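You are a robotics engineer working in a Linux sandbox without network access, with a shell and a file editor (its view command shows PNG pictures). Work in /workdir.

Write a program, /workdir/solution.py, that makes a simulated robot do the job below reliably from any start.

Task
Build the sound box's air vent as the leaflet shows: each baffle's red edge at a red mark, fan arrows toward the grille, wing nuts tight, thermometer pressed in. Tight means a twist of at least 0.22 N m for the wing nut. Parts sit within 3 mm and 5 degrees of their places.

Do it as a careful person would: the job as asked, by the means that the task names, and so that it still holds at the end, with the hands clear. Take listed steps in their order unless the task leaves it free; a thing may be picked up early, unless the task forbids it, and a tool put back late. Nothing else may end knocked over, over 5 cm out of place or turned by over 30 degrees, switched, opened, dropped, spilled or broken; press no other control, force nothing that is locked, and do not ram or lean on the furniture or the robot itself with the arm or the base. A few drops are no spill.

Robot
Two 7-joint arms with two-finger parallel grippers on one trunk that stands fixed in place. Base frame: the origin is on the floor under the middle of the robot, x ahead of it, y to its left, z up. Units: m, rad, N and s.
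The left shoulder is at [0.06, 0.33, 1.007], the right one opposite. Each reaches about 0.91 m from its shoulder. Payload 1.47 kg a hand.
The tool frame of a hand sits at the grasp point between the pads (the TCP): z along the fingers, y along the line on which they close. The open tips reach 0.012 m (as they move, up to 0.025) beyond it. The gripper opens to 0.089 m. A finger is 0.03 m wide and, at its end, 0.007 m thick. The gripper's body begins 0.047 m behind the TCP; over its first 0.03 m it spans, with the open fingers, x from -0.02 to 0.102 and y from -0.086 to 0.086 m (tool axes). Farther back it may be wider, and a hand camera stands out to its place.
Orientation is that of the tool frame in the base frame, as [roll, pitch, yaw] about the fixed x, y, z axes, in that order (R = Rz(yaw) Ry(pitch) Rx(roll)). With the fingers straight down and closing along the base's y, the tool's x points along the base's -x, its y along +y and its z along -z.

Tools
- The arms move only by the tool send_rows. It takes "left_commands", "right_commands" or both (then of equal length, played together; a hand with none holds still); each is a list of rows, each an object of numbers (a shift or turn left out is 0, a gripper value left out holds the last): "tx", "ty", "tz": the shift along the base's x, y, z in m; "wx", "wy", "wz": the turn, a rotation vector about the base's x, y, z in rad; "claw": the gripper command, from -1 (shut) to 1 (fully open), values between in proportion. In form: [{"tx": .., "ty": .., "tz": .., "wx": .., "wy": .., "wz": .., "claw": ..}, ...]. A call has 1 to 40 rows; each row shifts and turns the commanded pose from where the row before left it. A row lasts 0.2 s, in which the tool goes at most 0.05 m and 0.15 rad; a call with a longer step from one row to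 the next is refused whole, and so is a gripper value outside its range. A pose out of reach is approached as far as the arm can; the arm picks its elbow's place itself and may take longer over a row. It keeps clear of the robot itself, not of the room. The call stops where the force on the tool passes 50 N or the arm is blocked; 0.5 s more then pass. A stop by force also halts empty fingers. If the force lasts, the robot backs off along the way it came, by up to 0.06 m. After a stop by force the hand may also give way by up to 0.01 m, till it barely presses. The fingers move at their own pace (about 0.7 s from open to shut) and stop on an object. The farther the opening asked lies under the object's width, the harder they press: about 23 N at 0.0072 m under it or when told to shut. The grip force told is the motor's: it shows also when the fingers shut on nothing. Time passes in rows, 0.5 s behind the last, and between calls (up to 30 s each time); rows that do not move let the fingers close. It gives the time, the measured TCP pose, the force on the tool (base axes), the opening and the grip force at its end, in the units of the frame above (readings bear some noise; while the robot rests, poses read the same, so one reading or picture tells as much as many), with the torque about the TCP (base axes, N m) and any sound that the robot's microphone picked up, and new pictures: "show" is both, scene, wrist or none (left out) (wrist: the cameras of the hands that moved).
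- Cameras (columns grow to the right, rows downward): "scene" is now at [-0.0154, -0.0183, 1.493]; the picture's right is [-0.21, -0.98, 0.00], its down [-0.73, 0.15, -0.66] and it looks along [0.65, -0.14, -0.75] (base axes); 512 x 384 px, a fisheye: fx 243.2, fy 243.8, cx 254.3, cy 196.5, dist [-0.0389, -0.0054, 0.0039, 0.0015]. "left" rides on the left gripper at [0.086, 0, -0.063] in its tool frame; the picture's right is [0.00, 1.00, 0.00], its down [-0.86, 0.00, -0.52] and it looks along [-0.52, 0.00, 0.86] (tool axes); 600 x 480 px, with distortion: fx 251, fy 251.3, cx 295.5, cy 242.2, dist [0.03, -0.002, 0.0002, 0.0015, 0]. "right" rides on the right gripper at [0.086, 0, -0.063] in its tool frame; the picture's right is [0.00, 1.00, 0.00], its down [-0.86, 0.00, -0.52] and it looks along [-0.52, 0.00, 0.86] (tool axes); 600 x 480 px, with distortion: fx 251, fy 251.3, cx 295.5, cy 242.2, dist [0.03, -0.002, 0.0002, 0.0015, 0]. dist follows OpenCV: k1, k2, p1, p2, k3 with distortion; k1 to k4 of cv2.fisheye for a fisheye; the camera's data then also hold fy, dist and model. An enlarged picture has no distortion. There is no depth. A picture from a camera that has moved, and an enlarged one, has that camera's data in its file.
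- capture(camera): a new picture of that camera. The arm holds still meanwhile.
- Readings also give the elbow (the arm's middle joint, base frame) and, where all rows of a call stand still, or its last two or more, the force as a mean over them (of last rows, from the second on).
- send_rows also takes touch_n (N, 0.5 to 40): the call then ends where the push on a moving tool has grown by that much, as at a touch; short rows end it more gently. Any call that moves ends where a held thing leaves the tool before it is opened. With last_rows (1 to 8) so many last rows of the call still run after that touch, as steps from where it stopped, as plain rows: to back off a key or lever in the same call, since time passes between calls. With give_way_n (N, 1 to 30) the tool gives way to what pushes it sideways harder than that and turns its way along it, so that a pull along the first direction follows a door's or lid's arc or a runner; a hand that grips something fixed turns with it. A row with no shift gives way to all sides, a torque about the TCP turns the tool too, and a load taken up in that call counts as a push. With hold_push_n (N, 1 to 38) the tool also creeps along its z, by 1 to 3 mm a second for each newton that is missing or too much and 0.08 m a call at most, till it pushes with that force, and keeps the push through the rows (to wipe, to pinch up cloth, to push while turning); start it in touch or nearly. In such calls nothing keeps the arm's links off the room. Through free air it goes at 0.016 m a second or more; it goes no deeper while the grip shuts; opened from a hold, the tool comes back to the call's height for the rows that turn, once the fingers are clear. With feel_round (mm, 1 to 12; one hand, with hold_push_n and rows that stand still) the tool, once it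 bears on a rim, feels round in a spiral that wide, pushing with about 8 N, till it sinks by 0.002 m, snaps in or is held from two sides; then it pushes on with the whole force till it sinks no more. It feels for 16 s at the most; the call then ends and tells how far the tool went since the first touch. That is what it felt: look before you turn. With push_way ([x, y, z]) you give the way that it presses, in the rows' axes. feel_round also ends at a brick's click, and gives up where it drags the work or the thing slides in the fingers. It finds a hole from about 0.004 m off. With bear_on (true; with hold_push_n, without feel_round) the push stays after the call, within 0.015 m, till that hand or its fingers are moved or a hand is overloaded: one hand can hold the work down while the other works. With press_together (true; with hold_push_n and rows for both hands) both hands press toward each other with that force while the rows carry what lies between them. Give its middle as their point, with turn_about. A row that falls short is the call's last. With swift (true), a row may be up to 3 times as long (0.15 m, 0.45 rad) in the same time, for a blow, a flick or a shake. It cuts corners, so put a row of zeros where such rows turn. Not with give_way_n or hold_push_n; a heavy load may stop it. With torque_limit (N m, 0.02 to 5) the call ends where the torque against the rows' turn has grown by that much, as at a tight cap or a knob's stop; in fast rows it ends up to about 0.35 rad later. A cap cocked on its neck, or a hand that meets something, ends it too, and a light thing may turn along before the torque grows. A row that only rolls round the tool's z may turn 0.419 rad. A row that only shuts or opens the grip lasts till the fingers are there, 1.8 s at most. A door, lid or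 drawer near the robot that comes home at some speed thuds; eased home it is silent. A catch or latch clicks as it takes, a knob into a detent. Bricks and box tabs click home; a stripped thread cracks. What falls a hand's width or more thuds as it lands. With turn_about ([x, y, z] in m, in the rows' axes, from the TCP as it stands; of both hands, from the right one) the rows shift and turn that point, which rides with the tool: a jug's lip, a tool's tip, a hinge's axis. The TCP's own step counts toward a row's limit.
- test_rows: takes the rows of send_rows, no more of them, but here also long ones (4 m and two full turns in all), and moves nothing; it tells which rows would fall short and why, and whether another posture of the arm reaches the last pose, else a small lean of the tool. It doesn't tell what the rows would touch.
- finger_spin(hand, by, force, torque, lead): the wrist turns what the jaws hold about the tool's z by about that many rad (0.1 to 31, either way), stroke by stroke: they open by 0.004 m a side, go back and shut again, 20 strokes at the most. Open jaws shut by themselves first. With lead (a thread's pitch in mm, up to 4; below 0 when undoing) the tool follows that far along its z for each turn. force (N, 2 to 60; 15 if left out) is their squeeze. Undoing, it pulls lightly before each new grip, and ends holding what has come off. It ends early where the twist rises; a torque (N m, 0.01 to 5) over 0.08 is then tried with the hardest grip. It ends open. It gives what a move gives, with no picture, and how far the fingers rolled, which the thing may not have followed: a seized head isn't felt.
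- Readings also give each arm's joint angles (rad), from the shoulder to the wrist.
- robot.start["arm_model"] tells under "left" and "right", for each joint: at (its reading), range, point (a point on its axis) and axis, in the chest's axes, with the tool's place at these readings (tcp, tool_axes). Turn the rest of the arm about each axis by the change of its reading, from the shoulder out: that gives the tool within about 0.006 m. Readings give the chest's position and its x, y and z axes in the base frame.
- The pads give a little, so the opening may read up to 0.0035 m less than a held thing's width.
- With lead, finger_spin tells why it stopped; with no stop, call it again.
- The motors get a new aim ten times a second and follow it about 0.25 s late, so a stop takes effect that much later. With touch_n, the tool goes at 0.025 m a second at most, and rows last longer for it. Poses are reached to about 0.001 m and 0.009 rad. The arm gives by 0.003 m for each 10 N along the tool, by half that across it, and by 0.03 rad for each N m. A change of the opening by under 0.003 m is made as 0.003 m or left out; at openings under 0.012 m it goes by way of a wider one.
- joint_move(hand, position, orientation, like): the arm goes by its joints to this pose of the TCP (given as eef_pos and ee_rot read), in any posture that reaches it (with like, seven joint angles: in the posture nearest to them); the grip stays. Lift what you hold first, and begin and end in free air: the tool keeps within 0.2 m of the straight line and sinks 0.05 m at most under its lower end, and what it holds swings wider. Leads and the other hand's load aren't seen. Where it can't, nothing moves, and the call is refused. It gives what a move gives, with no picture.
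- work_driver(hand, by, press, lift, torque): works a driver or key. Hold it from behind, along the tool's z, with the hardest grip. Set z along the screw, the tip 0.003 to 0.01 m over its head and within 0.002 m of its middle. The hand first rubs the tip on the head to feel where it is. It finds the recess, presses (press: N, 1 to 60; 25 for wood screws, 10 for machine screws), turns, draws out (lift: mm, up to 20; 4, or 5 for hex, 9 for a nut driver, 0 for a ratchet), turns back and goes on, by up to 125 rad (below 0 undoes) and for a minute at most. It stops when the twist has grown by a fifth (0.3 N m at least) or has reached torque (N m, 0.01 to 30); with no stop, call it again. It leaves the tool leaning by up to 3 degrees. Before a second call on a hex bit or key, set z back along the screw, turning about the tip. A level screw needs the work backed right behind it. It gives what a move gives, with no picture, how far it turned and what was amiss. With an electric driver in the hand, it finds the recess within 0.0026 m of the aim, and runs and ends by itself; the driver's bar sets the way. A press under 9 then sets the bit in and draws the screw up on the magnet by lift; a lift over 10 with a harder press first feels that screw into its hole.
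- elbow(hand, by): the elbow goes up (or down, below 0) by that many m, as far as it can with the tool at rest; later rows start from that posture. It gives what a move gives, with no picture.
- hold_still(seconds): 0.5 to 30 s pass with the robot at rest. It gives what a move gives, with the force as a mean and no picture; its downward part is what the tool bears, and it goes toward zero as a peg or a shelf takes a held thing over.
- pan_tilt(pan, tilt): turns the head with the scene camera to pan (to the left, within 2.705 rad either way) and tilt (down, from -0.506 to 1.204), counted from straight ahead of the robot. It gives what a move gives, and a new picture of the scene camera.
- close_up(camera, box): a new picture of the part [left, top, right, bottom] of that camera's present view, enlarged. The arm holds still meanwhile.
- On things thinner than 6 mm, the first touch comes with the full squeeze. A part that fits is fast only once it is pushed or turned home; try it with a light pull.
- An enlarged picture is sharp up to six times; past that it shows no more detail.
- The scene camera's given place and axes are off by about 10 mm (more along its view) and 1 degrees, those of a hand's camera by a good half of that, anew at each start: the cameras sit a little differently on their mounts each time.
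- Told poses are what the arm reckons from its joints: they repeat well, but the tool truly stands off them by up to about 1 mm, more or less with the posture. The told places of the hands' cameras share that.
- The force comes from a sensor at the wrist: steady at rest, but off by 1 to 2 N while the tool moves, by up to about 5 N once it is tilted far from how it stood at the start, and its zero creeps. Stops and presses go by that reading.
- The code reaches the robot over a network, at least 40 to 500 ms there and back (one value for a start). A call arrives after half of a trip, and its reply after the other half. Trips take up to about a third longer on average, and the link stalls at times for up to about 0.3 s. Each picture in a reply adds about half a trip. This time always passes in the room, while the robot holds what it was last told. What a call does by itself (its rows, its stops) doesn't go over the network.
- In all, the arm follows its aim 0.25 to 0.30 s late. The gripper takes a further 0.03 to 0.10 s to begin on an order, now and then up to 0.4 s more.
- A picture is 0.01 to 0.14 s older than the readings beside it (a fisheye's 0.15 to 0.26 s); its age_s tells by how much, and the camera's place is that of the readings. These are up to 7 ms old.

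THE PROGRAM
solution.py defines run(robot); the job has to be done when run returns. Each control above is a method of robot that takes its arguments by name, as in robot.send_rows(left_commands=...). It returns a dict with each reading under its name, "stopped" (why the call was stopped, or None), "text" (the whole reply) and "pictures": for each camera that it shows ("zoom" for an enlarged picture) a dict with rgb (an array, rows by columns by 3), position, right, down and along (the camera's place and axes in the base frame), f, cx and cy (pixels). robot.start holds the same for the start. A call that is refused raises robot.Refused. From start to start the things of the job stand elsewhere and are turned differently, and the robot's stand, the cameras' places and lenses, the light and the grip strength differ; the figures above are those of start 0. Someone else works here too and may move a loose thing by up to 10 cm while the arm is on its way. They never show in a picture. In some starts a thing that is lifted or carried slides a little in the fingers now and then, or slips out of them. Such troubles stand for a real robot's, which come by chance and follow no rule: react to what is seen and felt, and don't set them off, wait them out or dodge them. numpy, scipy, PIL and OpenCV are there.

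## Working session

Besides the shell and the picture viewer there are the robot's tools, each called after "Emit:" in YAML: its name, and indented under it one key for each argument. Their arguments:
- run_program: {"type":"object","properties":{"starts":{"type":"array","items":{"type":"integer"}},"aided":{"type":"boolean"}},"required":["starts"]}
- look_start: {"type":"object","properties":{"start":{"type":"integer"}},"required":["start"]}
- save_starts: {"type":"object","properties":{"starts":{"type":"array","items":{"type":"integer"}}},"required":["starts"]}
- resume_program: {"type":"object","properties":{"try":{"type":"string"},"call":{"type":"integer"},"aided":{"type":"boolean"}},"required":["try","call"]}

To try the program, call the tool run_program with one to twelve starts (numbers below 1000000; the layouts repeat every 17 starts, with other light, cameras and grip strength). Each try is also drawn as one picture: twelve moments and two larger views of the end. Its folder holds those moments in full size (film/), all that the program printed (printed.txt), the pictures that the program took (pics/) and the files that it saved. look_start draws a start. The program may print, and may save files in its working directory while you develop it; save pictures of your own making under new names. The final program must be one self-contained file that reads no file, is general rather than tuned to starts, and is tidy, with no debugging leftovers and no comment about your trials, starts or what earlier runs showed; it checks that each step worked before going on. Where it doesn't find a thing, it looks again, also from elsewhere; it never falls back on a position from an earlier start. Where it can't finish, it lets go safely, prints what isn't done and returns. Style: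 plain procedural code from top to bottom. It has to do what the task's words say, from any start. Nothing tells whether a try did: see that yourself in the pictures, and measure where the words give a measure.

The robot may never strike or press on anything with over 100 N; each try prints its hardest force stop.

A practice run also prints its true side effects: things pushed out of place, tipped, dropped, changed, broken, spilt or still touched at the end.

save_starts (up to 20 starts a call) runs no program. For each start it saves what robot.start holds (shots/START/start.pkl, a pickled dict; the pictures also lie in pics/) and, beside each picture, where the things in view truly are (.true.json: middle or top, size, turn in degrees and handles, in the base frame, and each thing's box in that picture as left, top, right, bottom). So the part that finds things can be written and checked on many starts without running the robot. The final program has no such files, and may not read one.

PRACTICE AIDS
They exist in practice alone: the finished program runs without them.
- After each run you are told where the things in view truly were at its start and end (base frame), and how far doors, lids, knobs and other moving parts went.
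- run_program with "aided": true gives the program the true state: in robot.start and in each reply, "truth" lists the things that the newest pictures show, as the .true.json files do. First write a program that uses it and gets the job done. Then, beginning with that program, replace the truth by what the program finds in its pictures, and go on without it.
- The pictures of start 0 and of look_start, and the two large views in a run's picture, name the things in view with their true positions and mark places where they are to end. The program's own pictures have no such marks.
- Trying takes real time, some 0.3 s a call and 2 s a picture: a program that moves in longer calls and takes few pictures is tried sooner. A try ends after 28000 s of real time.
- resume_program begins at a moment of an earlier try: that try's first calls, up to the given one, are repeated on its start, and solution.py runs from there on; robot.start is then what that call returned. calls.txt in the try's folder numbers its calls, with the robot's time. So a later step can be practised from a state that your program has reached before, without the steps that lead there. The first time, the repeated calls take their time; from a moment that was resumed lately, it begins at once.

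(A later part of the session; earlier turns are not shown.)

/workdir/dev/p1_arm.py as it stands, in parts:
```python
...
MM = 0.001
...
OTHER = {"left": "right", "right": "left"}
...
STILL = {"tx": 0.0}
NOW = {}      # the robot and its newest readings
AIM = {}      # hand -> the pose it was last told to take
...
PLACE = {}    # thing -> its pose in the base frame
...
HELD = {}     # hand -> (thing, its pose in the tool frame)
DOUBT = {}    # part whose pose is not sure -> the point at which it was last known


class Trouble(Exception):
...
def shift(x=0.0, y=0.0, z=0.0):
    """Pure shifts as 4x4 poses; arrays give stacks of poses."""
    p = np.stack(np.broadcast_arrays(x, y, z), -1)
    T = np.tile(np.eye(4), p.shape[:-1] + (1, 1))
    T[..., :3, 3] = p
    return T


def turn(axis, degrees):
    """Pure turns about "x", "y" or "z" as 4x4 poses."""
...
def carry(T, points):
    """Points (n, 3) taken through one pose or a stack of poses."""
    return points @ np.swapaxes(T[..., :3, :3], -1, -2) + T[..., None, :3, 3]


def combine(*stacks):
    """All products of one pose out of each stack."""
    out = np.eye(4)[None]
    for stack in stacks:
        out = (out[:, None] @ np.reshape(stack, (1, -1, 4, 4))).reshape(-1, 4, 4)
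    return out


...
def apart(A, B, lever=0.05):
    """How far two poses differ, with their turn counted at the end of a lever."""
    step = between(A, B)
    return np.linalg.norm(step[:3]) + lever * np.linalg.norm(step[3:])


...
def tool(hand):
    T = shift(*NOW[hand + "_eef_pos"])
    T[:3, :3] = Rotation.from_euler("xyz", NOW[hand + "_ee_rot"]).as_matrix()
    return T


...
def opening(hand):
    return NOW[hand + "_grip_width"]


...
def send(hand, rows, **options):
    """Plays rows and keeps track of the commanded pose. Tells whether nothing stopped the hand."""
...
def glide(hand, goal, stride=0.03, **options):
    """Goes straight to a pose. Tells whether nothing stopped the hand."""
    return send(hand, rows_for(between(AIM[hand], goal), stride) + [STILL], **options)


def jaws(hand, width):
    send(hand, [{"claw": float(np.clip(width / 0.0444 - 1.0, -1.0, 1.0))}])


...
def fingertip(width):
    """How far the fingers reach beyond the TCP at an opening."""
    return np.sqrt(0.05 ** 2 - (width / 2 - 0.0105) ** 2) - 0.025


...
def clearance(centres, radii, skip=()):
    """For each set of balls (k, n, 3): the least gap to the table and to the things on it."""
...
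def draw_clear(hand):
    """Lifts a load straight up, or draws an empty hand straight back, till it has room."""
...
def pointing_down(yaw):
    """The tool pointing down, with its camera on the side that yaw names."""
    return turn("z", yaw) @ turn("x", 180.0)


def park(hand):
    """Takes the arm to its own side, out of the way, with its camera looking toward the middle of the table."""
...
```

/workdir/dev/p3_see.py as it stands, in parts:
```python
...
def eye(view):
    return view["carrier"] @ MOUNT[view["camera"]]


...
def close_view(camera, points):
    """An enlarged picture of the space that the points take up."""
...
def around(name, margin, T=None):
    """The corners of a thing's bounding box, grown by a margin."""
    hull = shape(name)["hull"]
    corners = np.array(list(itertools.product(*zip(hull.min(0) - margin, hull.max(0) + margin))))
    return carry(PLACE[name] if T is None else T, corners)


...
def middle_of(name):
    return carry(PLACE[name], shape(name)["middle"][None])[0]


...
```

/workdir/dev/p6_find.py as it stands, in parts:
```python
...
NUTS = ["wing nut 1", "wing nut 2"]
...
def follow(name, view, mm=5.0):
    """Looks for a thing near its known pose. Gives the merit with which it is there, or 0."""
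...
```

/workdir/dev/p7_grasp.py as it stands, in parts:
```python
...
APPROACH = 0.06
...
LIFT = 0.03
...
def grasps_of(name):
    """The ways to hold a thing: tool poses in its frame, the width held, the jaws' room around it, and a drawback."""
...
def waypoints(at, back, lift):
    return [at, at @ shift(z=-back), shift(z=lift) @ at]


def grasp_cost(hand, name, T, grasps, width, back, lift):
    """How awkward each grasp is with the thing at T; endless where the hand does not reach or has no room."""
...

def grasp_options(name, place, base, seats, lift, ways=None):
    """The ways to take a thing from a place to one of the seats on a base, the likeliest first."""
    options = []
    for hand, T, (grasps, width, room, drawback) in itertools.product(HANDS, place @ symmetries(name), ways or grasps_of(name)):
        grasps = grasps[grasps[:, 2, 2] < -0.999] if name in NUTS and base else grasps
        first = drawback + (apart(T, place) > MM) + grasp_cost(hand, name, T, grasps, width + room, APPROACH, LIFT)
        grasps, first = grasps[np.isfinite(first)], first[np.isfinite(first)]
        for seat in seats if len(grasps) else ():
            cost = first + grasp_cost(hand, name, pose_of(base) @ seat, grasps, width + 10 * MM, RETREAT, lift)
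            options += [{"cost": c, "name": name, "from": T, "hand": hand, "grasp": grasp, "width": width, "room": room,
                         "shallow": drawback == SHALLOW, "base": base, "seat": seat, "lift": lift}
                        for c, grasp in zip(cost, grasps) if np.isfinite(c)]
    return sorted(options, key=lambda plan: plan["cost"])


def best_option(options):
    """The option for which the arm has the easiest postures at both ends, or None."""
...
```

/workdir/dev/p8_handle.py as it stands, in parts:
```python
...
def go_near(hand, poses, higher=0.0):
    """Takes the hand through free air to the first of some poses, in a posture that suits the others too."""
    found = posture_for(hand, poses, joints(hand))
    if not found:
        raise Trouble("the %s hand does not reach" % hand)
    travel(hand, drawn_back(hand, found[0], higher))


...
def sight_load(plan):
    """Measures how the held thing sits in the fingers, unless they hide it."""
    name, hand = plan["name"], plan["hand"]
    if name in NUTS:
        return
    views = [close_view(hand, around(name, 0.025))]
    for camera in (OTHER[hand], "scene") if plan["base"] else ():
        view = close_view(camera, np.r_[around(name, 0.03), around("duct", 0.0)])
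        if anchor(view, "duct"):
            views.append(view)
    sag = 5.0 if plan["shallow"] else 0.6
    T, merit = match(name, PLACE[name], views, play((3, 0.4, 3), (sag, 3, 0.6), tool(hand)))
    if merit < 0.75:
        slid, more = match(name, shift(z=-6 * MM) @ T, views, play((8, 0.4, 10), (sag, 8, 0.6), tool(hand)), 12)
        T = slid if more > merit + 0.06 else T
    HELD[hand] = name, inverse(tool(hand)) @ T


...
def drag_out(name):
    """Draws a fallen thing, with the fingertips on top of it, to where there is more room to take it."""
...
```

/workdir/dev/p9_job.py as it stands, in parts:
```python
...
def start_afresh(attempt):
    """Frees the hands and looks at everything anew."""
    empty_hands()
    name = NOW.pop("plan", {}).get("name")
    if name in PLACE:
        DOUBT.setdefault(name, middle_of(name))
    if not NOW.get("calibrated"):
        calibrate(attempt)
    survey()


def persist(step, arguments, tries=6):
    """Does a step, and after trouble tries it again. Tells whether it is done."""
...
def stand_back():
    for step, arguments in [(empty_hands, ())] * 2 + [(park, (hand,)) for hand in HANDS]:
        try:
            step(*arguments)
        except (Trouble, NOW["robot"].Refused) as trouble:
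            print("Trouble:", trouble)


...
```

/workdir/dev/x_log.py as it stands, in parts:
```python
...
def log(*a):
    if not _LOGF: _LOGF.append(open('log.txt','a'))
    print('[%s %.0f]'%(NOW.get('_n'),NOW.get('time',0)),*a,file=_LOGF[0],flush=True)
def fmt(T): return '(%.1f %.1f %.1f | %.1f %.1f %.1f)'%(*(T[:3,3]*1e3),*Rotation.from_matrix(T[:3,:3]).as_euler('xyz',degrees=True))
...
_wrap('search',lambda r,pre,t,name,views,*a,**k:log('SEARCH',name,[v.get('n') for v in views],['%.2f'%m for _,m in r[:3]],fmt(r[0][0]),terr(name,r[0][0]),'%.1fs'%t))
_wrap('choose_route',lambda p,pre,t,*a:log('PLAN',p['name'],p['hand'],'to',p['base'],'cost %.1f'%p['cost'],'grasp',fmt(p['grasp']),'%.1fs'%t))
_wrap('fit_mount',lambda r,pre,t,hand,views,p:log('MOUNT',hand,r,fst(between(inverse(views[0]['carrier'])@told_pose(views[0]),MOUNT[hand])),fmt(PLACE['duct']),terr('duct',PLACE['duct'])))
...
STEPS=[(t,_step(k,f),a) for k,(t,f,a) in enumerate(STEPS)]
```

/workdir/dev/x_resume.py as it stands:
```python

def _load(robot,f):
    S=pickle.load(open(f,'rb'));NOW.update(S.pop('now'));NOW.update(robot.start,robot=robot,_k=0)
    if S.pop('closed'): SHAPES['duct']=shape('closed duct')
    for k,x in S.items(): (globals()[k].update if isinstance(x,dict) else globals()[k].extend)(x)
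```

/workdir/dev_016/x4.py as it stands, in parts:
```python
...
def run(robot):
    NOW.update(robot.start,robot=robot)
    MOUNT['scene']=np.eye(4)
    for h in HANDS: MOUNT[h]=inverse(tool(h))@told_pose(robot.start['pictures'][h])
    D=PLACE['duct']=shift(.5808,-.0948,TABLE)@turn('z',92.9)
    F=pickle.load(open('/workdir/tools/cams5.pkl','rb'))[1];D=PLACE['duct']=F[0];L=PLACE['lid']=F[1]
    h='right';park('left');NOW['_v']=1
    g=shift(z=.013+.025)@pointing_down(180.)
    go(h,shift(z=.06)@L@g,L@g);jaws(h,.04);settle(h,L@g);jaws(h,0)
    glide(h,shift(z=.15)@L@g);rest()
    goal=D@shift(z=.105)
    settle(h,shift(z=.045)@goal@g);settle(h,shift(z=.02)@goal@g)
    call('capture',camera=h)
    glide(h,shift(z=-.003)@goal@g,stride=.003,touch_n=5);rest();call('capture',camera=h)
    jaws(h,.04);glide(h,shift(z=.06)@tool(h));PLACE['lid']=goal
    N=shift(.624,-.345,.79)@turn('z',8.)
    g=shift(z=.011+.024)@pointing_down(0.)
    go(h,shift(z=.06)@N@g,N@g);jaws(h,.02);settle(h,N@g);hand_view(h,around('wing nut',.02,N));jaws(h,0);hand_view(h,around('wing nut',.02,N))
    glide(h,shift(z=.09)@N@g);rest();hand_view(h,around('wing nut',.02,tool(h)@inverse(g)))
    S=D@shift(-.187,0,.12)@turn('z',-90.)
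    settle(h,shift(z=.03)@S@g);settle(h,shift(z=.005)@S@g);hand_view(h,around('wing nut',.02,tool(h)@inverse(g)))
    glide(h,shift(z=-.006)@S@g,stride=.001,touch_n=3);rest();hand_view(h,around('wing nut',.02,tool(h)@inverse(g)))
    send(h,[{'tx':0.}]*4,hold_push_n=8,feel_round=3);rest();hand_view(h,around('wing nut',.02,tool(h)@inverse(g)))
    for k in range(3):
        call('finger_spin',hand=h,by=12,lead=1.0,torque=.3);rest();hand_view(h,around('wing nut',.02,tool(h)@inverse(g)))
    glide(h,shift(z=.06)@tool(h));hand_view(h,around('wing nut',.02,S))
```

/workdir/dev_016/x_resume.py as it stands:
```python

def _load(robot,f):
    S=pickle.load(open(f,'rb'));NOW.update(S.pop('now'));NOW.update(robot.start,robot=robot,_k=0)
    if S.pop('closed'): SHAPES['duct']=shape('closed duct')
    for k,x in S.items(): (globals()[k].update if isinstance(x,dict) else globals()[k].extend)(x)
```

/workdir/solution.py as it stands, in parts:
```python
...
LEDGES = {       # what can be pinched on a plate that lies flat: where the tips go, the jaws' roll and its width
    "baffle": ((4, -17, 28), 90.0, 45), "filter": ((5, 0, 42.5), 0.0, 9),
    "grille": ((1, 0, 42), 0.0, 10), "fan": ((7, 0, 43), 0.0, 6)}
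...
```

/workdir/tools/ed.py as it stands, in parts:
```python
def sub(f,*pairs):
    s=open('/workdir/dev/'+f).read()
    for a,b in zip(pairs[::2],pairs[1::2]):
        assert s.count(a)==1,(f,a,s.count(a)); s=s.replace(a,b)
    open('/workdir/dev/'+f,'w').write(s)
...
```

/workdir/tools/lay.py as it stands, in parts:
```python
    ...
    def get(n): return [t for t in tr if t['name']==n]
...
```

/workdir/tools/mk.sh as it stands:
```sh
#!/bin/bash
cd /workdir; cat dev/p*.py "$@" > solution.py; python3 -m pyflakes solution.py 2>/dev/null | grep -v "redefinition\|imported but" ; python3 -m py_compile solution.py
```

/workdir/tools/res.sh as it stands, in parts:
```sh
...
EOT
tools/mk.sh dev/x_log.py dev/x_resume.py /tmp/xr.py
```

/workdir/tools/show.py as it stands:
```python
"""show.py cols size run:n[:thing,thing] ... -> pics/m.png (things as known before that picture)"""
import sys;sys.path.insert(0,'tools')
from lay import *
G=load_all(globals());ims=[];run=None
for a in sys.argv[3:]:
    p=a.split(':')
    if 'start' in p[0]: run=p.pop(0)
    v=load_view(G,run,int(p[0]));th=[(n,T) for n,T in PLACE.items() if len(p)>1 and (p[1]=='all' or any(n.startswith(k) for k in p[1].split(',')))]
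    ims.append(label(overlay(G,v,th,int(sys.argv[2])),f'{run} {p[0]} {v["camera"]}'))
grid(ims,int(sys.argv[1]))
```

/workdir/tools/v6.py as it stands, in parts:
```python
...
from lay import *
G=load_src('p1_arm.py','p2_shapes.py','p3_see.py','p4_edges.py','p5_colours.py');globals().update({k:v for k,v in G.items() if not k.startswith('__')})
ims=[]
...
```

View /workdir/pics/m.png

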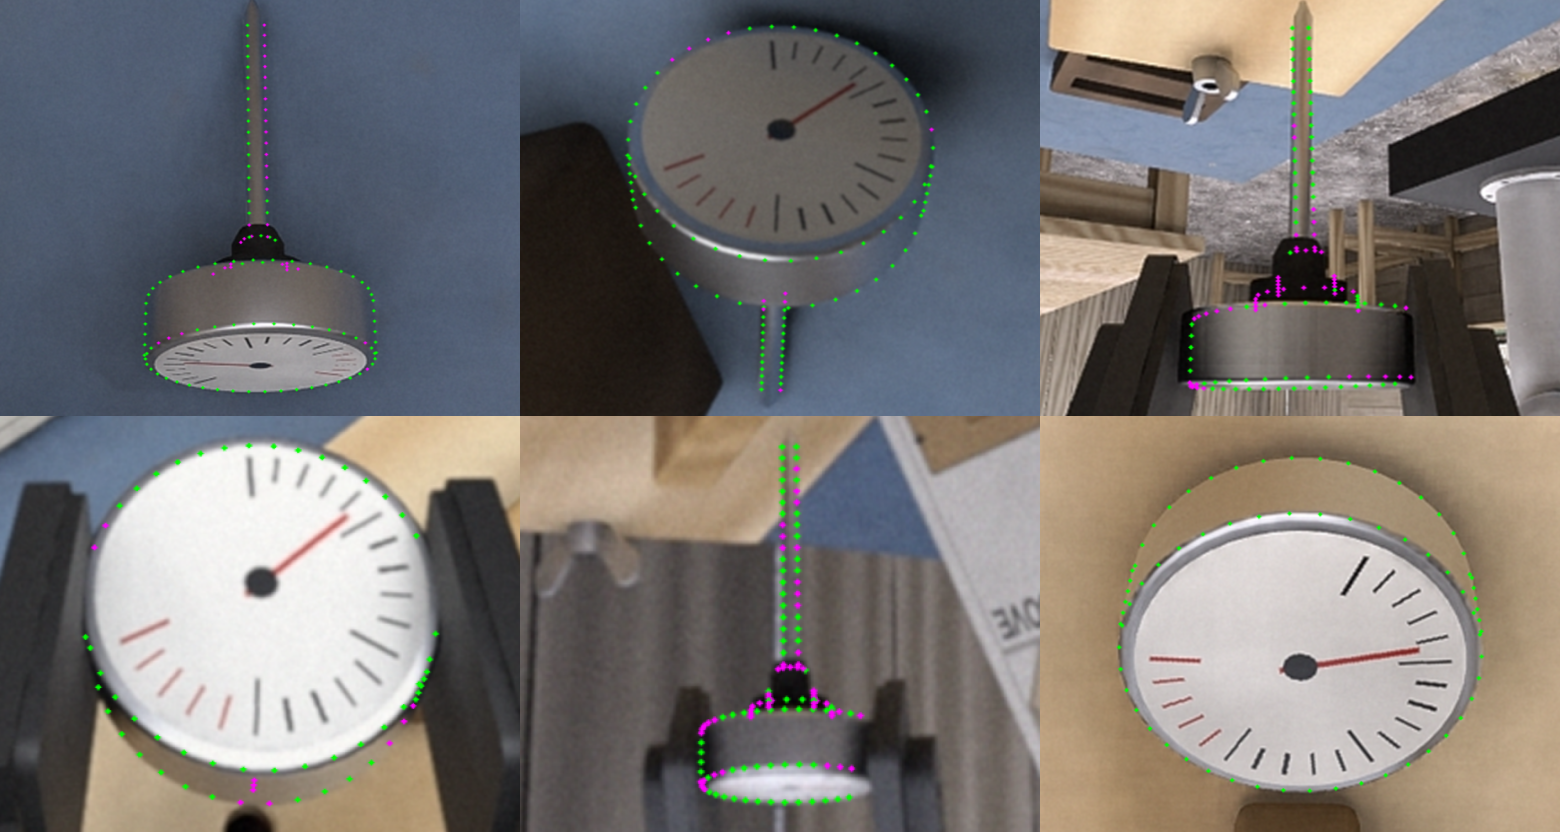

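```bash
cd /workdir; python3 - <<'EOF'
import sys;sys.path.insert(0,'tools')
from ed import *
sub('p8_handle.py','more > merit + 0.06','more > 1.1 * merit')
sub('x_log.py',"lambda p,pre,t,*a:log('PLAN',","lambda p,pre,t,*a:p and log('PLAN','HANDOVER'*bool(p.get('taker')),")
EOF
head -2 runs/021_start2/calls.txt; tail -1 runs/021_start2/calls.txt; ls runs/021_start2; cat > /tmp/xr.py <<'EOT'
def run(robot):
    _load(robot,'/workdir/runs/021_start2/step2_451.pkl')
    for t,f,a in STEPS[2:3]:
        if not persist(f,a,3): break
    stand_back()
EOT
tools/mk.sh dev/x_log.py dev/x_resume.py /tmp/xr.py; cat > tools/lg.sh <<'EOF'
#!/bin/bash
# lg.sh RUN : short log
grep -v "  \. joint.*  $\|  \. hold\|fit follow.*('s'\|pan_t\|fit anchor" /workdir/runs/$1/log.txt | grep -v "  \. send_ . *(.*  $" | sed 's/stopped in row//; s/the force on the tool changed.*as the tool got/force/' | cut -c1-${2:-200}
EOF
chmod +x tools/lg.sh
```

```text
1 4.7 s joint_move
2 5.8 s hold_still
455 1043.2 s hold_still
calls.txt
film
film.png
log.txt
pics
printed.txt
solution.py
step0_255.pkl
step1_314.pkl
step2_373.pkl
step2_437.pkl
step2_451.pkl
trouble_413.pkl
trouble_437.pkl
trouble_451.pkl
views
```

Emit:
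resume_program:
  try: "runs/021_start2"
  call: 451
  aided: true

```text
start 2: the program ran to its end; ended at 1249 s after 94 calls; force stops 0; side effects: none; picture: runs/022_start2/film.png
truly, at the start (base frame, m): plywood duct middle [0.645, -0.036, 0.79], turned -104.0 degrees; green grille middle [0.522, -0.385, 0.781], turned -95.0 degrees; fan middle [0.516, -0.45, 0.78], turned 85.0 degrees; baffle board middle [0.548, 0.39, 0.781], turned -114.0 degrees; baffle board middle [0.528, 0.344, 0.781], turned -114.0 degrees; baffle board middle [0.508, 0.299, 0.781], turned -114.0 degrees; baffle board middle [0.488, 0.253, 0.781], turned -114.0 degrees; dust filter middle [0.528, -0.326, 0.781], turned -95.0 degrees; duct lid middle [0.435, -0.01, 0.746], turned -90.0 degrees; wing nut middle [0.65, -0.37, 0.799], turned -6.0 degrees; dial thermometer middle [0.8, -0.312, 0.742], turned 174.0 degrees; baffle holder middle [0.518, 0.321, 0.741], turned -114.0 degrees
truly, at the end (base frame, m): plywood duct middle [0.645, -0.036, 0.79], turned -104.0 degrees; green grille middle [0.551, 0.024, 0.733], turned 77.0 degrees; fan middle [0.672, 0.068, 0.785], turned -104.0 degrees; baffle board middle [0.548, 0.39, 0.781], turned -114.0 degrees; baffle board middle [0.528, 0.344, 0.781], turned -114.0 degrees; baffle board middle [0.508, 0.299, 0.781], turned -114.0 degrees; baffle board middle [0.488, 0.253, 0.781], turned -114.0 degrees; dust filter middle [0.611, -0.168, 0.786], turned 76.0 degrees; duct lid middle [0.433, -0.01, 0.746], turned -90.0 degrees; wing nut middle [0.657, -0.315, 0.799], turned -6.0 degrees; wing nut middle [0.65, -0.37, 0.799], turned -6.0 degrees; dial thermometer middle [0.8, -0.312, 0.742], turned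 174.0 degrees; fan holder middle [0.522, -0.39, 0.741], turned -95.0 degrees
Trouble: the fingers did not close on the grille
Trouble: the fingers did not close on the grille
Trouble: the grille is not where it was
```

```bash
cd /workdir; tools/lg.sh 022_start2 | head -60
```

```text
[451 1008] STEP 2 put_in_plate (['grille'], 149, [0.0, 180.0]) real 329 cpu 2 MB 95
[451 1008] PLAN HANDOVER grille right to None cost 4.8 grasp (25.7 -42.0 0.0 | 0.0 -90.0 0.0) 5.2s
[459 1022] fit follow grille [('r', 459)] share 0.76 d (-0.6 0.3 0.0 | -0.0 0.0 -0.2) ERR(-0.3 0.6 -0.6 yaw 12 tilt 90/90)
[460 1024]   . send_ r {'touch_n': 6} (556.5 40.0 802.7 | -179.8 0.2 -14.2) F [0.4, 0.0, 0.0] M [-0.01, 0.05, 0.01] w 24.3 g 0.0  
[461 1028]   . send_ r {'touch_n': 4} (556.3 40.4 759.3 | -179.8 0.2 -14.2) F [0.4, -0.1, 0.8] M [-0.01, 0.08, 0.01] w 24.3 g 0.0 STOP  14 (right hand): force 
[464 1032] TROUBLE the fingers did not close on the grille
[478 1043] SEARCH thermometer [478] ['0.66', '0.66', '0.36'] (806.9 -280.1 751.7 | 72.7 -0.0 171.4) ERR(2.2 0.7 -0.1 yaw -3 tilt 73/73) 2.8s
[489 1088] SEARCH grille [483, 486, 489] ['0.10', '0.08', '0.08'] (584.4 3.1 779.9 | 0.0 0.1 -14.5) ERR(35.4 -8.9 46.9 yaw 88 tilt 0/90) 7.8s
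[489 1088] SEARCH grille [483, 486, 489] ['1.00', '1.00', '0.99'] (549.4 12.7 732.8 | -145.6 89.5 109.0) ERR(0.4 0.7 -0.2 yaw 31 tilt 90/90) 9.8s
[489 1088] STEP 2 put_in_plate (['grille'], 149, [0.0, 180.0]) real 431 cpu 60 MB 263
[489 1088] PLAN HANDOVER grille right to None cost 5.8 grasp (-25.7 -42.0 0.0 | -0.0 90.0 0.0) 5.0s
[498 1124] fit follow grille [('r', 498)] share 0.80 d (-0.8 -0.6 -0.0 | 0.0 -0.0 -0.4) ERR(-0.4 0.1 -0.2 yaw 30 tilt 90/90)
[499 1127]   . send_ r {'touch_n': 6} (560.0 51.9 804.6 | -179.7 0.1 -15.5) F [0.6, 0.0, 0.2] M [0.0, 0.06, 0.01] w 23.7 g 0.1  
[500 1130]   . send_ r {'touch_n': 4} (560.8 52.6 759.4 | -179.7 0.1 -15.6) F [0.6, -0.4, 1.0] M [-0.01, 0.09, 0.01] w 23.7 g 0.0 STOP  14 (right hand): force 
[503 1134] TROUBLE the fingers did not close on the grille
[517 1145] SEARCH thermometer [517] ['0.62', '0.34', '0.23'] (807.0 -280.2 751.7 | 72.7 -0.0 171.3) ERR(2.2 0.7 -0.1 yaw -3 tilt 73/73) 3.6s
[517 1145] SEARCH thermometer [517] ['0.62', '0.34', '0.23'] (807.0 -280.2 751.7 | 72.7 -0.0 171.3) ERR(2.2 0.7 -0.1 yaw -3 tilt 73/73) 2.6s
[528 1190] SEARCH grille [522, 525, 528] ['0.10', '0.10', '0.10'] (591.2 13.2 780.1 | -0.1 0.1 -14.0) ERR(40.2 -10.8 47.1 yaw 89 tilt 0/90) 7.9s
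[528 1190] SEARCH grille [522, 525, 528] ['0.99', '0.99', '0.99'] (551.6 24.2 732.9 | 46.0 89.7 120.2) ERR(0.6 0.2 -0.1 yaw 43 tilt 90/90) 13.2s
[528 1190] STEP 2 put_in_plate (['grille'], 149, [0.0, 180.0]) real 550 cpu 126 MB 266
[528 1190] PLAN HANDOVER grille right to None cost 4.9 grasp (-25.7 -42.0 18.0 | 180.0 -90.0 0.0) 6.2s
[538 1234] fit follow grille [('r', 538)] share 0.00 d (0.0 0.0 0.0 | 0.0 0.0 0.0) ERR(0.6 0.2 -0.1 yaw 43 tilt 90/90)
[538 1234] FOLLOW grille False
[538 1234] TROUBLE the grille is not where it was
```

```bash
cd /workdir; grep "^\[46[0-4]\|^\[50[0-2]\|^\[53[0-8]" runs/022_start2/log.txt | cut -c1-170; grep "^\[38[5-7]" runs/021_start2/log.txt | cut -c1-170; python3 tools/show.py 3 520 022_start2:459:grille 498:grille 538:grille 486 489 021_start2:383:grille
```

```text
[460 1024]   . send_ r {'touch_n': 6} (556.5 40.0 802.7 | -179.8 0.2 -14.2) F [0.4, 0.0, 0.0] M [-0.01, 0.05, 0.01] w 24.3 g 0.0  
[461 1028]   . send_ r {'touch_n': 4} (556.3 40.4 759.3 | -179.8 0.2 -14.2) F [0.4, -0.1, 0.8] M [-0.01, 0.08, 0.01] w 24.3 g 0.0 STOP stopped in row 14 (right hand): the
[462 1030]   . send_ r  (556.4 40.5 760.5 | -179.8 0.1 -14.2) F [-0.4, -0.7, 3.0] M [0.02, 0.01, 0.0] w 0.0 g 22.0  
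[463 1031]   . send_ r  (556.8 40.5 760.9 | -179.7 0.0 -14.2) F [0.1, -0.7, 3.4] M [0.05, 0.02, 0.01] w 24.0 g 0.0  
[464 1032]   . send_ r  (556.7 39.6 818.3 | -179.8 0.1 -14.2) F [0.4, 0.1, 0.2] M [-0.02, 0.05, 0.01] w 24.0 g 0.1  
[464 1032] TROUBLE the fingers did not close on the grille
[500 1130]   . send_ r {'touch_n': 4} (560.8 52.6 759.4 | -179.7 0.1 -15.6) F [0.6, -0.4, 1.0] M [-0.01, 0.09, 0.01] w 23.7 g 0.0 STOP stopped in row 14 (right hand): the
[501 1132]   . send_ r  (560.7 52.8 760.3 | -179.6 0.0 -15.6) F [0.8, 0.2, 2.7] M [0.02, 0.04, 0.02] w 0.0 g 22.6  
[502 1133]   . send_ r  (560.9 52.6 761.0 | -179.5 0.0 -15.6) F [0.0, -0.7, 3.8] M [0.07, 0.1, 0.01] w 24.0 g 0.0  
[530 1222]   . joint l  (300.2 599.6 1060.3 | 180.0 20.2 114.9) F [-0.1, 0.9, -0.1] M [-0.1, -0.01, -0.06] w 89.0 g 0.0  
[531 1223]   . hold_ l  (300.5 599.5 1060.3 | -179.9 20.1 114.8) F [0.2, 0.8, -0.3] M [-0.09, 0.04, -0.06] w 89.0 g 0.0  
[532 1225]   . send_ r  (300.4 -600.1 1060.7 | 180.0 20.1 -114.9) F [0.8, 0.0, 0.2] M [-0.01, 0.09, 0.04] w 23.7 g 0.1  
[533 1227]   . joint r  (301.0 -599.7 1218.4 | -179.8 20.2 -114.9) F [0.8, -0.1, 0.2] M [0.02, 0.08, 0.04] w 23.7 g 0.0  
[534 1230]   . joint r  (533.9 -300.0 1391.8 | -131.9 -10.2 -69.0) F [1.0, -0.1, 0.4] M [0.01, 0.11, 0.05] w 23.7 g 0.0  
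[535 1231]   . joint r  (557.8 -21.9 860.1 | -179.8 0.1 -15.7) F [0.6, -0.4, 0.1] M [0.06, 0.06, 0.01] w 23.7 g 0.0  
[536 1232]   . joint r  (558.3 -21.3 818.9 | -179.7 0.2 -15.8) F [0.7, -0.3, 0.2] M [0.04, 0.09, 0.0] w 23.7 g 0.0  
[537 1234]   . hold_ r  (558.1 -21.3 818.9 | -179.6 0.1 -15.8) F [0.5, -0.3, 0.2] M [0.05, 0.06, 0.0] w 23.7 g 0.1  
[538 1234] fit follow grille [('r', 538)] share 0.00 d (0.0 0.0 0.0 | 0.0 0.0 0.0) ERR(0.6 0.2 -0.1 yaw 43 tilt 90/90)
[538 1234] FOLLOW grille False
[538 1234] TROUBLE the grille is not where it was
[385 831]   . send_ r {'touch_n': 4} (425.7 -564.2 759.2 | 180.0 -0.1 180.0) F [0.1, 0.0, 0.9] M [0.02, 0.03, 0.02] w 24.3 g 0.0 STOP stopped in row 14 (right hand): the 
[386 832]   . send_ r  (425.6 -564.2 759.2 | 180.0 -0.1 179.9) F [0.2, -0.3, 0.4] M [0.05, 0.01, 0.0] w 9.0 g 27.9  
[387 834]   . send_ r {'touch_n': 12} (425.8 -564.6 789.2 | 179.9 -0.1 180.0) F [0.3, -0.2, -0.6] M [0.06, 0.04, 0.0] w 9.0 g 27.5  
```

View /workdir/pics/m.png

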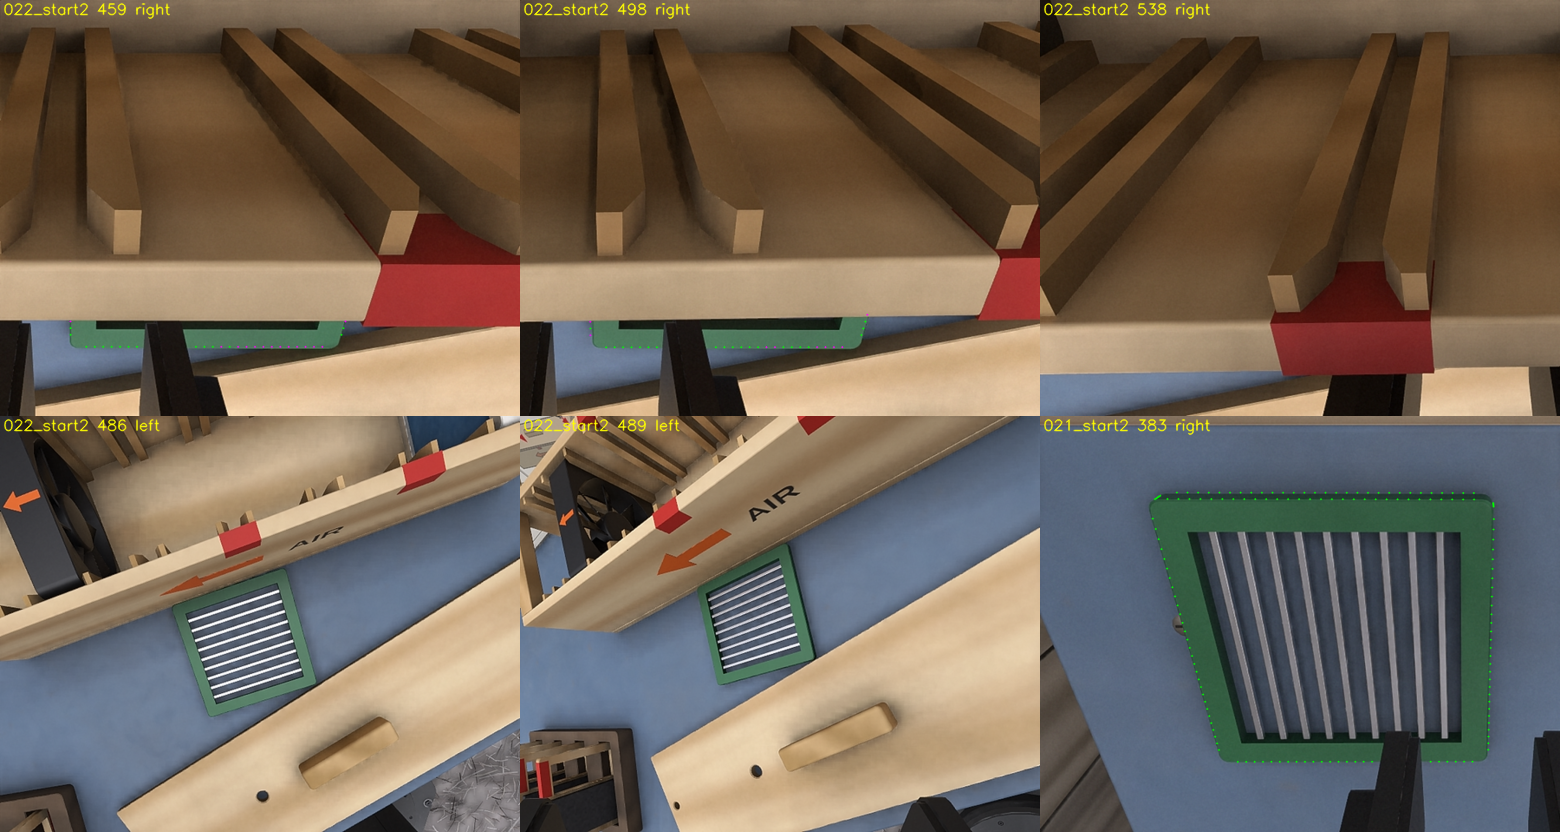

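```bash
cd /workdir; python3 - <<'EOF'
import sys;sys.path.insert(0,'tools')
from ed import *
sub('p7_grasp.py','''def grasp_options(''','''def pick_cost(name, at):
    """What speaks against picking a thing up with tool poses: no view of it on the way in, or an earlier failure."""
    sight = np.linspace([0.086, 0, -0.063 - APPROACH], [0.02, 0, -0.01], 14)
    failures = sum(np.abs(carry(at - T, 0.05 * np.eye(3))).max((1, 2)) < 0.012 for T in FAILED)
    return 0.7 * failures + np.where(clearance(carry(at, sight), 5 * MM, [name]) > 0, 0, np.inf)


def grasp_options(''','''        first = drawback + (apart(T, place) > MM) + grasp_cost(hand, name, T, grasps, width + room, APPROACH, LIFT)
''','''        first = (drawback + (apart(T, place) > MM) + pick_cost(name, T @ grasps)
                 + grasp_cost(hand, name, T, grasps, width + room, APPROACH, LIFT))
''','''        grasps = grasps[grasps[:, 2, 2] < -0.999] if name in NUTS and base else grasps
''','','''        grasps, first = grasps[np.isfinite(first)], first[np.isfinite(first)]
''','''        fine = np.isfinite(first) & ((grasps[:, 2, 2] < -0.999) | (name not in NUTS or not base))
        grasps, first = grasps[fine], first[fine]
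''')
sub('p1_arm.py','''at which it was last known
''','''at which it was last known
FAILED = []   # the tool poses of grasps that ended in trouble
''')
sub('p9_job.py','''    name = NOW.pop("plan", {}).get("name")
    if name in PLACE:
        DOUBT.setdefault(name, middle_of(name))
''','''    plan = NOW.pop("plan", None)
    if plan and plan["name"] in PLACE:
        FAILED.append(plan["from"] @ plan["grasp"])
        DOUBT.setdefault(plan["name"], middle_of(plan["name"]))
''')
EOF
cat > /tmp/xr.py <<'EOT'
def run(robot):
    _load(robot,'/workdir/runs/021_start2/step2_451.pkl')
    name='grille';ways=grasps_of(name)[-1:]
    plan=best_option(grasp_options(name,PLACE[name],None,[PLACE[name]],0.0,ways));hand=plan['hand'];g=plan['grasp'];PLACE[name]=plan['from']
    log('GRASP',hand,fmt(g))
    park(OTHER[hand]);jaws(hand,.024);at,before,lifted=waypoints(PLACE[name]@g,APPROACH,LIFT);go_near(hand,[before,at,lifted]);home=PLACE[name]
    for pre,stage in [(0,1),(3,0),(3,1),(0,0)]*3:
        follow(name,close_view(hand,around(name,.02)),10);at=PLACE[name]@g
        if apart(home,PLACE[name])>.04: break
        glide(hand,at@shift(z=-.03));glide(hand,at@shift(z=.005),.004,touch_n=4)
        if pre: glide(hand,AIM[hand]@shift(z=pre*MM))
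        if stage: jaws(hand,.0085)
        send(hand,[{'claw':-1.},STILL]);w=opening(hand)
        if w<.005: jaws(hand,.024)
        glide(hand,shift(z=.02)@AIM[hand],.005);log('RESULT',pre,stage,w,opening(hand))
        if opening(hand)<.012: glide(hand,shift(z=.02)@home@g,.005);glide(hand,shift(z=-.003)@home@g,.004,touch_n=3);jaws(hand,.024)
        glide(hand,before)
EOT
tools/mk.sh dev/x_log.py dev/x_resume.py /tmp/xr.py
```

```text
(no output)
```

Emit:
resume_program:
  try: "runs/021_start2"
  call: 451
  aided: true

```text
start 2: the program crashed; ended at 1008 s after 0 calls; force stops 0; side effects: none; picture: runs/023_start2/film.png
truly, at the start (base frame, m): plywood duct middle [0.645, -0.036, 0.79], turned -104.0 degrees; green grille middle [0.522, -0.385, 0.781], turned -95.0 degrees; fan middle [0.516, -0.45, 0.78], turned 85.0 degrees; baffle board middle [0.548, 0.39, 0.781], turned -114.0 degrees; baffle board middle [0.528, 0.344, 0.781], turned -114.0 degrees; baffle board middle [0.508, 0.299, 0.781], turned -114.0 degrees; baffle board middle [0.488, 0.253, 0.781], turned -114.0 degrees; dust filter middle [0.528, -0.326, 0.781], turned -95.0 degrees; duct lid middle [0.435, -0.01, 0.746], turned -90.0 degrees; wing nut middle [0.65, -0.37, 0.799], turned -6.0 degrees; dial thermometer middle [0.8, -0.312, 0.742], turned 174.0 degrees; baffle holder middle [0.518, 0.321, 0.741], turned -114.0 degrees
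truly, at the end (base frame, m): plywood duct middle [0.645, -0.036, 0.79], turned -104.0 degrees; green grille middle [0.546, -0.001, 0.733], turned -47.0 degrees; fan middle [0.672, 0.068, 0.785], turned -104.0 degrees; baffle board middle [0.548, 0.39, 0.781], turned -114.0 degrees; baffle board middle [0.528, 0.344, 0.781], turned -114.0 degrees; baffle board middle [0.508, 0.299, 0.781], turned -114.0 degrees; baffle board middle [0.488, 0.253, 0.781], turned -114.0 degrees; dust filter middle [0.611, -0.168, 0.786], turned 76.0 degrees; duct lid middle [0.433, -0.01, 0.746], turned -90.0 degrees; wing nut middle [0.657, -0.315, 0.799], turned -6.0 degrees; wing nut middle [0.65, -0.37, 0.799], turned -6.0 degrees; dial thermometer middle [0.8, -0.312, 0.742], turned 174.0 degrees; fan holder middle [0.522, -0.39, 0.741], turned -95.0 degrees
Traceback (most recent call last):
  File "solution.py", line 2032, in run
    plan=best_option(grasp_options(name,PLACE[name],None,[PLACE[name]],0.0,ways));hand=plan['hand'];g=plan['grasp'];PLACE[name]=plan['from']
                                                                                       ~~~~^^^^^^^^
TypeError: 'NoneType' object is not subscriptable
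```

```bash
cd /workdir; grep "GRASP\|RESULT\|fit follow" runs/023_start2/log.txt | cut -c1-170
```

```text
grep: runs/023_start2/log.txt: No such file or directory
```

```bash
cd /workdir; python3 - <<'EOF'
s=open('/tmp/xr.py').read()
s=s.replace("""    plan=best_option(grasp_options(name,PLACE[name],None,[PLACE[name]],0.0,ways));hand""","""    for k in range(3):
        plan=best_option(grasp_options(name,PLACE[name],None,[PLACE[name]],0.0,ways))
        if plan: break
        drag_out(name)
    hand""")
open('/tmp/xr.py','w').write(s)
EOF
tools/mk.sh dev/x_log.py dev/x_resume.py /tmp/xr.py
```

```text
(no output)
```

Emit:
resume_program:
  try: "runs/021_start2"
  call: 451
  aided: true

```text
start 2: the program ran to its end; ended at 1134 s after 65 calls; force stops 0; side effects: none; picture: runs/024_start2/film.png
truly, at the start (base frame, m): plywood duct middle [0.645, -0.036, 0.79], turned -104.0 degrees; green grille middle [0.522, -0.385, 0.781], turned -95.0 degrees; fan middle [0.516, -0.45, 0.78], turned 85.0 degrees; baffle board middle [0.548, 0.39, 0.781], turned -114.0 degrees; baffle board middle [0.528, 0.344, 0.781], turned -114.0 degrees; baffle board middle [0.508, 0.299, 0.781], turned -114.0 degrees; baffle board middle [0.488, 0.253, 0.781], turned -114.0 degrees; dust filter middle [0.528, -0.326, 0.781], turned -95.0 degrees; duct lid middle [0.435, -0.01, 0.746], turned -90.0 degrees; wing nut middle [0.65, -0.37, 0.799], turned -6.0 degrees; dial thermometer middle [0.8, -0.312, 0.742], turned 174.0 degrees; baffle holder middle [0.518, 0.321, 0.741], turned -114.0 degrees
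truly, at the end (base frame, m): plywood duct middle [0.645, -0.036, 0.79], turned -104.0 degrees; green grille middle [0.569, 0.128, 0.733], turned 83.0 degrees; fan middle [0.672, 0.068, 0.785], turned -104.0 degrees; baffle board middle [0.548, 0.39, 0.781], turned -114.0 degrees; baffle board middle [0.528, 0.344, 0.781], turned -114.0 degrees; baffle board middle [0.508, 0.299, 0.781], turned -114.0 degrees; baffle board middle [0.488, 0.253, 0.781], turned -114.0 degrees; dust filter middle [0.611, -0.168, 0.786], turned 76.0 degrees; duct lid middle [0.433, -0.01, 0.746], turned -90.0 degrees; baffle holder middle [0.518, 0.321, 0.741], turned -114.0 degrees; leaflet middle [0.895, 0.045, 0.863], turned -99.0 degrees
```

```bash
cd /workdir; tools/lg.sh 024_start2 | head -8; grep "GRASP\|RESULT\|fit follow" runs/024_start2/log.txt | cut -c1-170
```

```text
[459 1023]   . send_ r {'touch_n': 3} (540.8 2.6 758.9 | -165.1 0.1 -120.1) F [0.2, -0.1, 1.0] M [0.02, 0.1, 0.0] w 0.0 g 20.8 STOP  14 (right hand): force 
[460 1028]   . send_ r {'hold_push_n': 4, 'push_way': [0, 0, -1]} (540.5 92.6 758.4 | -165.0 0.1 -120.1) F [0.3, -2.0, 5.6] M [-0.06, 0.08, -0.01] w 0.0 g 20.5  
[475 1050] SEARCH grille [469, 472, 475] ['0.10', '0.07', '0.07'] (574.4 60.8 780.6 | -0.0 0.3 166.2) ERR(26.4 -12.2 47.6 yaw 87 tilt 0/90) 10.5s
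[475 1050] SEARCH grille [469, 472, 475] ['0.98', '0.98', '0.98'] (548.7 74.1 732.8 | 49.9 89.6 36.2) ERR(0.7 1.1 -0.2 yaw -43 tilt 90/90) 10.9s
[475 1050] GRASP right (-25.7 42.0 -18.0 | -0.0 90.0 0.0)
[484 1088] fit follow grille [('r', 484)] share 1.00 d (-0.1 -0.4 0.1 | -0.2 0.5 -0.1) ERR(0.6 0.7 -0.1 yaw 62 tilt 90/90)
[486 1092]   . send_ r {'touch_n': 4} (542.0 119.4 759.4 | -180.0 -0.1 166.2) F [1.0, -0.1, 1.2] M [0.01, 0.07, 0.01] w 23.7 g 0.1 STOP  10 (right hand): force 
[490 1098] RESULT 0 1 0.0 0.024
[475 1050] GRASP right (-25.7 42.0 -18.0 | -0.0 90.0 0.0)
[484 1088] fit follow grille [('r', 484)] share 1.00 d (-0.1 -0.4 0.1 | -0.2 0.5 -0.1) ERR(0.6 0.7 -0.1 yaw 62 tilt 90/90)
[490 1098] RESULT 0 1 0.0 0.024
[492 1100] fit follow grille [('r', 492)] share 1.00 d (3.9 16.1 0.1 | -0.0 0.1 -0.5) ERR(0.5 -0.2 -0.0 yaw 86 tilt 90/90)
[498 1110] RESULT 3 0 0.0 0.024
[500 1111] fit follow grille [('r', 500)] share 1.00 d (4.5 9.9 0.1 | 0.0 0.0 0.4) ERR(-0.0 -0.4 0.1 yaw 84 tilt 90/90)
[507 1123] RESULT 3 1 0.0 0.024
[509 1124] fit follow grille [('r', 509)] share 1.00 d (3.4 10.0 -0.1 | -0.0 0.0 0.9) ERR(-0.6 0.7 -0.0 yaw -89 tilt 90/90)
[514 1133] RESULT 0 0 0.0 0.024
[516 1134] fit follow grille [('r', 516)] share 1.00 d (8.2 18.6 0.4 | 0.1 -0.1 2.9) ERR(-0.3 0.3 0.4 yaw 65 tilt 90/90)
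```

```bash
cd /workdir; grep "^\[48[6-9]\|^\[49[4-7]\|^\[50[2-6]\|^\[51[1-3]" runs/024_start2/log.txt | cut -c1-150
```

```text
[486 1092]   . send_ r {'touch_n': 4} (542.0 119.4 759.4 | -180.0 -0.1 166.2) F [1.0, -0.1, 1.2] M [0.01, 0.07, 0.01] w 23.7 g 0.1 STOP stopped in row
[487 1094]   . send_ r  (542.1 119.5 759.3 | -180.0 -0.1 166.2) F [0.3, -0.4, 2.1] M [0.01, 0.08, 0.01] w 9.6 g 0.1  
[488 1095]   . send_ r  (542.6 119.8 760.4 | 179.8 0.0 166.2) F [1.6, 0.8, 3.5] M [0.02, 0.03, 0.0] w 0.0 g 22.5  
[489 1096]   . send_ r  (542.1 119.5 761.1 | 179.6 0.0 166.2) F [0.5, -0.3, 4.6] M [0.07, 0.08, 0.01] w 24.0 g 0.0  
[494 1104]   . send_ r {'touch_n': 4} (546.0 135.2 759.2 | -180.0 -0.1 165.7) F [0.5, -0.3, 0.5] M [0.01, 0.06, 0.01] w 24.0 g 0.0 STOP stopped in row
[495 1105]   . send_ r  (546.5 135.9 759.3 | -180.0 -0.1 165.7) F [-0.2, -0.8, 4.1] M [-0.05, 0.11, 0.0] w 24.0 g 0.5  
[496 1107]   . send_ r  (547.3 135.5 760.4 | 179.7 0.0 165.6) F [-0.2, -1.1, 6.7] M [0.05, 0.08, 0.0] w 0.0 g 21.9  
[497 1108]   . send_ r  (547.2 135.3 761.1 | 179.7 0.0 165.6) F [0.5, -0.7, 2.1] M [0.04, 0.08, 0.01] w 24.0 g 0.0  
[502 1116]   . send_ r {'touch_n': 4} (550.4 144.7 759.3 | 179.9 -0.1 166.1) F [0.3, -0.5, 1.2] M [0.0, 0.08, 0.0] w 24.0 g 0.2 STOP stopped in row 10
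[503 1117]   . send_ r  (550.8 145.4 759.2 | 179.8 0.0 166.1) F [-0.2, -0.9, 4.6] M [-0.01, 0.11, 0.0] w 24.0 g 0.3  
[504 1118]   . send_ r  (551.2 145.1 759.6 | 179.6 0.1 166.1) F [0.0, -0.7, 5.2] M [0.04, 0.1, 0.02] w 8.3 g 0.2  
[505 1119]   . send_ r  (551.6 145.3 760.5 | 179.3 0.1 166.1) F [0.6, -0.4, 5.8] M [0.03, 0.16, 0.0] w 0.0 g 19.4  
[506 1121]   . send_ r  (551.8 145.2 761.0 | 179.3 0.1 166.1) F [0.8, -0.4, 1.6] M [0.03, 0.05, 0.0] w 24.0 g 0.1  
[511 1129]   . send_ r {'touch_n': 4} (552.9 154.9 759.2 | -179.9 -0.1 167.0) F [0.8, -0.4, 0.9] M [0.01, 0.1, 0.01] w 24.0 g 0.3 STOP stopped in row 
[512 1130]   . send_ r  (553.2 155.3 760.4 | -180.0 0.0 167.0) F [0.5, -0.1, 2.9] M [0.01, 0.05, 0.01] w 0.0 g 22.7  
[513 1131]   . send_ r  (553.5 155.6 761.2 | 179.9 0.0 167.0) F [0.6, -0.6, 3.9] M [0.09, 0.07, 0.02] w 24.0 g 0.1  
```

```bash
cd /workdir; cat > /tmp/xr.py <<'EOT'
def run(robot):
    _load(robot,'/workdir/runs/021_start2/step0_255.pkl')
    hand='right'
    for name,rims,tilts in (('grille',(0,90,180,270),(0,0,10,20)),('filter',(0,180),(0,0,10))):
      _,h,d,_,wd=LEDGES[name]
      for rim in rims:
        for tilt in tilts:
            T=PLACE[name]@(np.eye(4) if PLACE[name][2,0]>0 else turn('z',180.));PLACE[name]=T
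            gs=combine(turn('x',rim),shift(h*MM,0,d*MM),turn('y',90.+tilt),pointing_down(np.array([90.,-90.])),shift(z=-fingertip(.01)))
            c=grasp_cost(hand,name,T,shift(x=.004)@gs,.024,APPROACH,LIFT);g=gs[np.argmin(c)]
            at,before,lifted=waypoints(T@g,APPROACH,LIFT);draw_clear(hand);jaws(hand,.024);go_near(hand,[before,at,lifted])
            follow(name,close_view(hand,around(name,.02)),10);at=PLACE[name]@g
            glide(hand,at@shift(z=-.03));glide(hand,at@shift(z=.005),.004,touch_n=4);z=tool(hand)[2,3]
            send(hand,[{'claw':-1.},STILL]);w=opening(hand)
            if w<.005: jaws(hand,.024)
            glide(hand,shift(z=.04)@AIM[hand],.005);log('RESULT',name,rim,tilt,z,w,opening(hand),'outer-inner z',np.round(np.diff(carry(at,np.array([[0,.01,0],[0,-.01,0]]))[np.argsort(np.linalg.norm(carry(g,np.array([[0,.01,0],[0,-.01,0]]))[:,1:],axis=1))][:,2]),4))
            if opening(hand)<.014: glide(hand,shift(z=-.003)@at,.004,touch_n=3);jaws(hand,.024)
            glide(hand,before)
            follow(name,close_view(hand,around(name,.02)),10)
EOT
tools/mk.sh dev/x_log.py dev/x_resume.py /tmp/xr.py
```

```text
(no output)
```

Emit:
resume_program:
  try: "runs/021_start2"
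  call: 255
  aided: true

```text
start 2: the program crashed; ended at 849 s after 212 calls; force stops 0; side effects: none; picture: runs/025_start2/film.png
truly, at the start (base frame, m): plywood duct middle [0.645, -0.036, 0.79], turned -104.0 degrees; green grille middle [0.522, -0.385, 0.781], turned -95.0 degrees; fan middle [0.516, -0.45, 0.78], turned 85.0 degrees; baffle board middle [0.548, 0.39, 0.781], turned -114.0 degrees; baffle board middle [0.528, 0.344, 0.781], turned -114.0 degrees; baffle board middle [0.508, 0.299, 0.781], turned -114.0 degrees; baffle board middle [0.488, 0.253, 0.781], turned -114.0 degrees; dust filter middle [0.528, -0.326, 0.781], turned -95.0 degrees; duct lid middle [0.435, -0.01, 0.746], turned -90.0 degrees; wing nut middle [0.65, -0.37, 0.799], turned -6.0 degrees; dial thermometer middle [0.8, -0.312, 0.742], turned 174.0 degrees; baffle holder middle [0.518, 0.321, 0.741], turned -114.0 degrees
truly, at the end (base frame, m): plywood duct middle [0.645, -0.036, 0.79], turned -104.0 degrees; green grille middle [0.438, -0.599, 0.733], turned 174.0 degrees; fan middle [0.56, -0.613, 0.742], turned 5.0 degrees; baffle board middle [0.548, 0.39, 0.781], turned -114.0 degrees; baffle board middle [0.528, 0.344, 0.781], turned -114.0 degrees; baffle board middle [0.508, 0.299, 0.781], turned -114.0 degrees; baffle board middle [0.488, 0.253, 0.781], turned -114.0 degrees; dust filter middle [0.691, -0.596, 0.737], turned 89.0 degrees; duct lid middle [0.435, -0.01, 0.746], turned -90.0 degrees; dial thermometer middle [0.8, -0.312, 0.742], turned 174.0 degrees; wing nut holder middle [0.65, -0.374, 0.762], turned -96.0 degrees; fan holder middle [0.522, -0.39, 0.741], turned -95.0 degrees
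Traceback (most recent call last):
  File "solution.py", line 2039, in run
    at,before,lifted=waypoints(T@g,APPROACH,LIFT);draw_clear(hand);jaws(hand,.024);go_near(hand,[before,at,lifted])
                                                                                   ~~~~~~~^^^^^^^^^^^^^^^^^^^^^^^^^
  File "solution.py", line 1506, in go_near
    raise Trouble("the %s hand does not reach" % hand)
<run_path>.Trouble: the right hand does not reach
```

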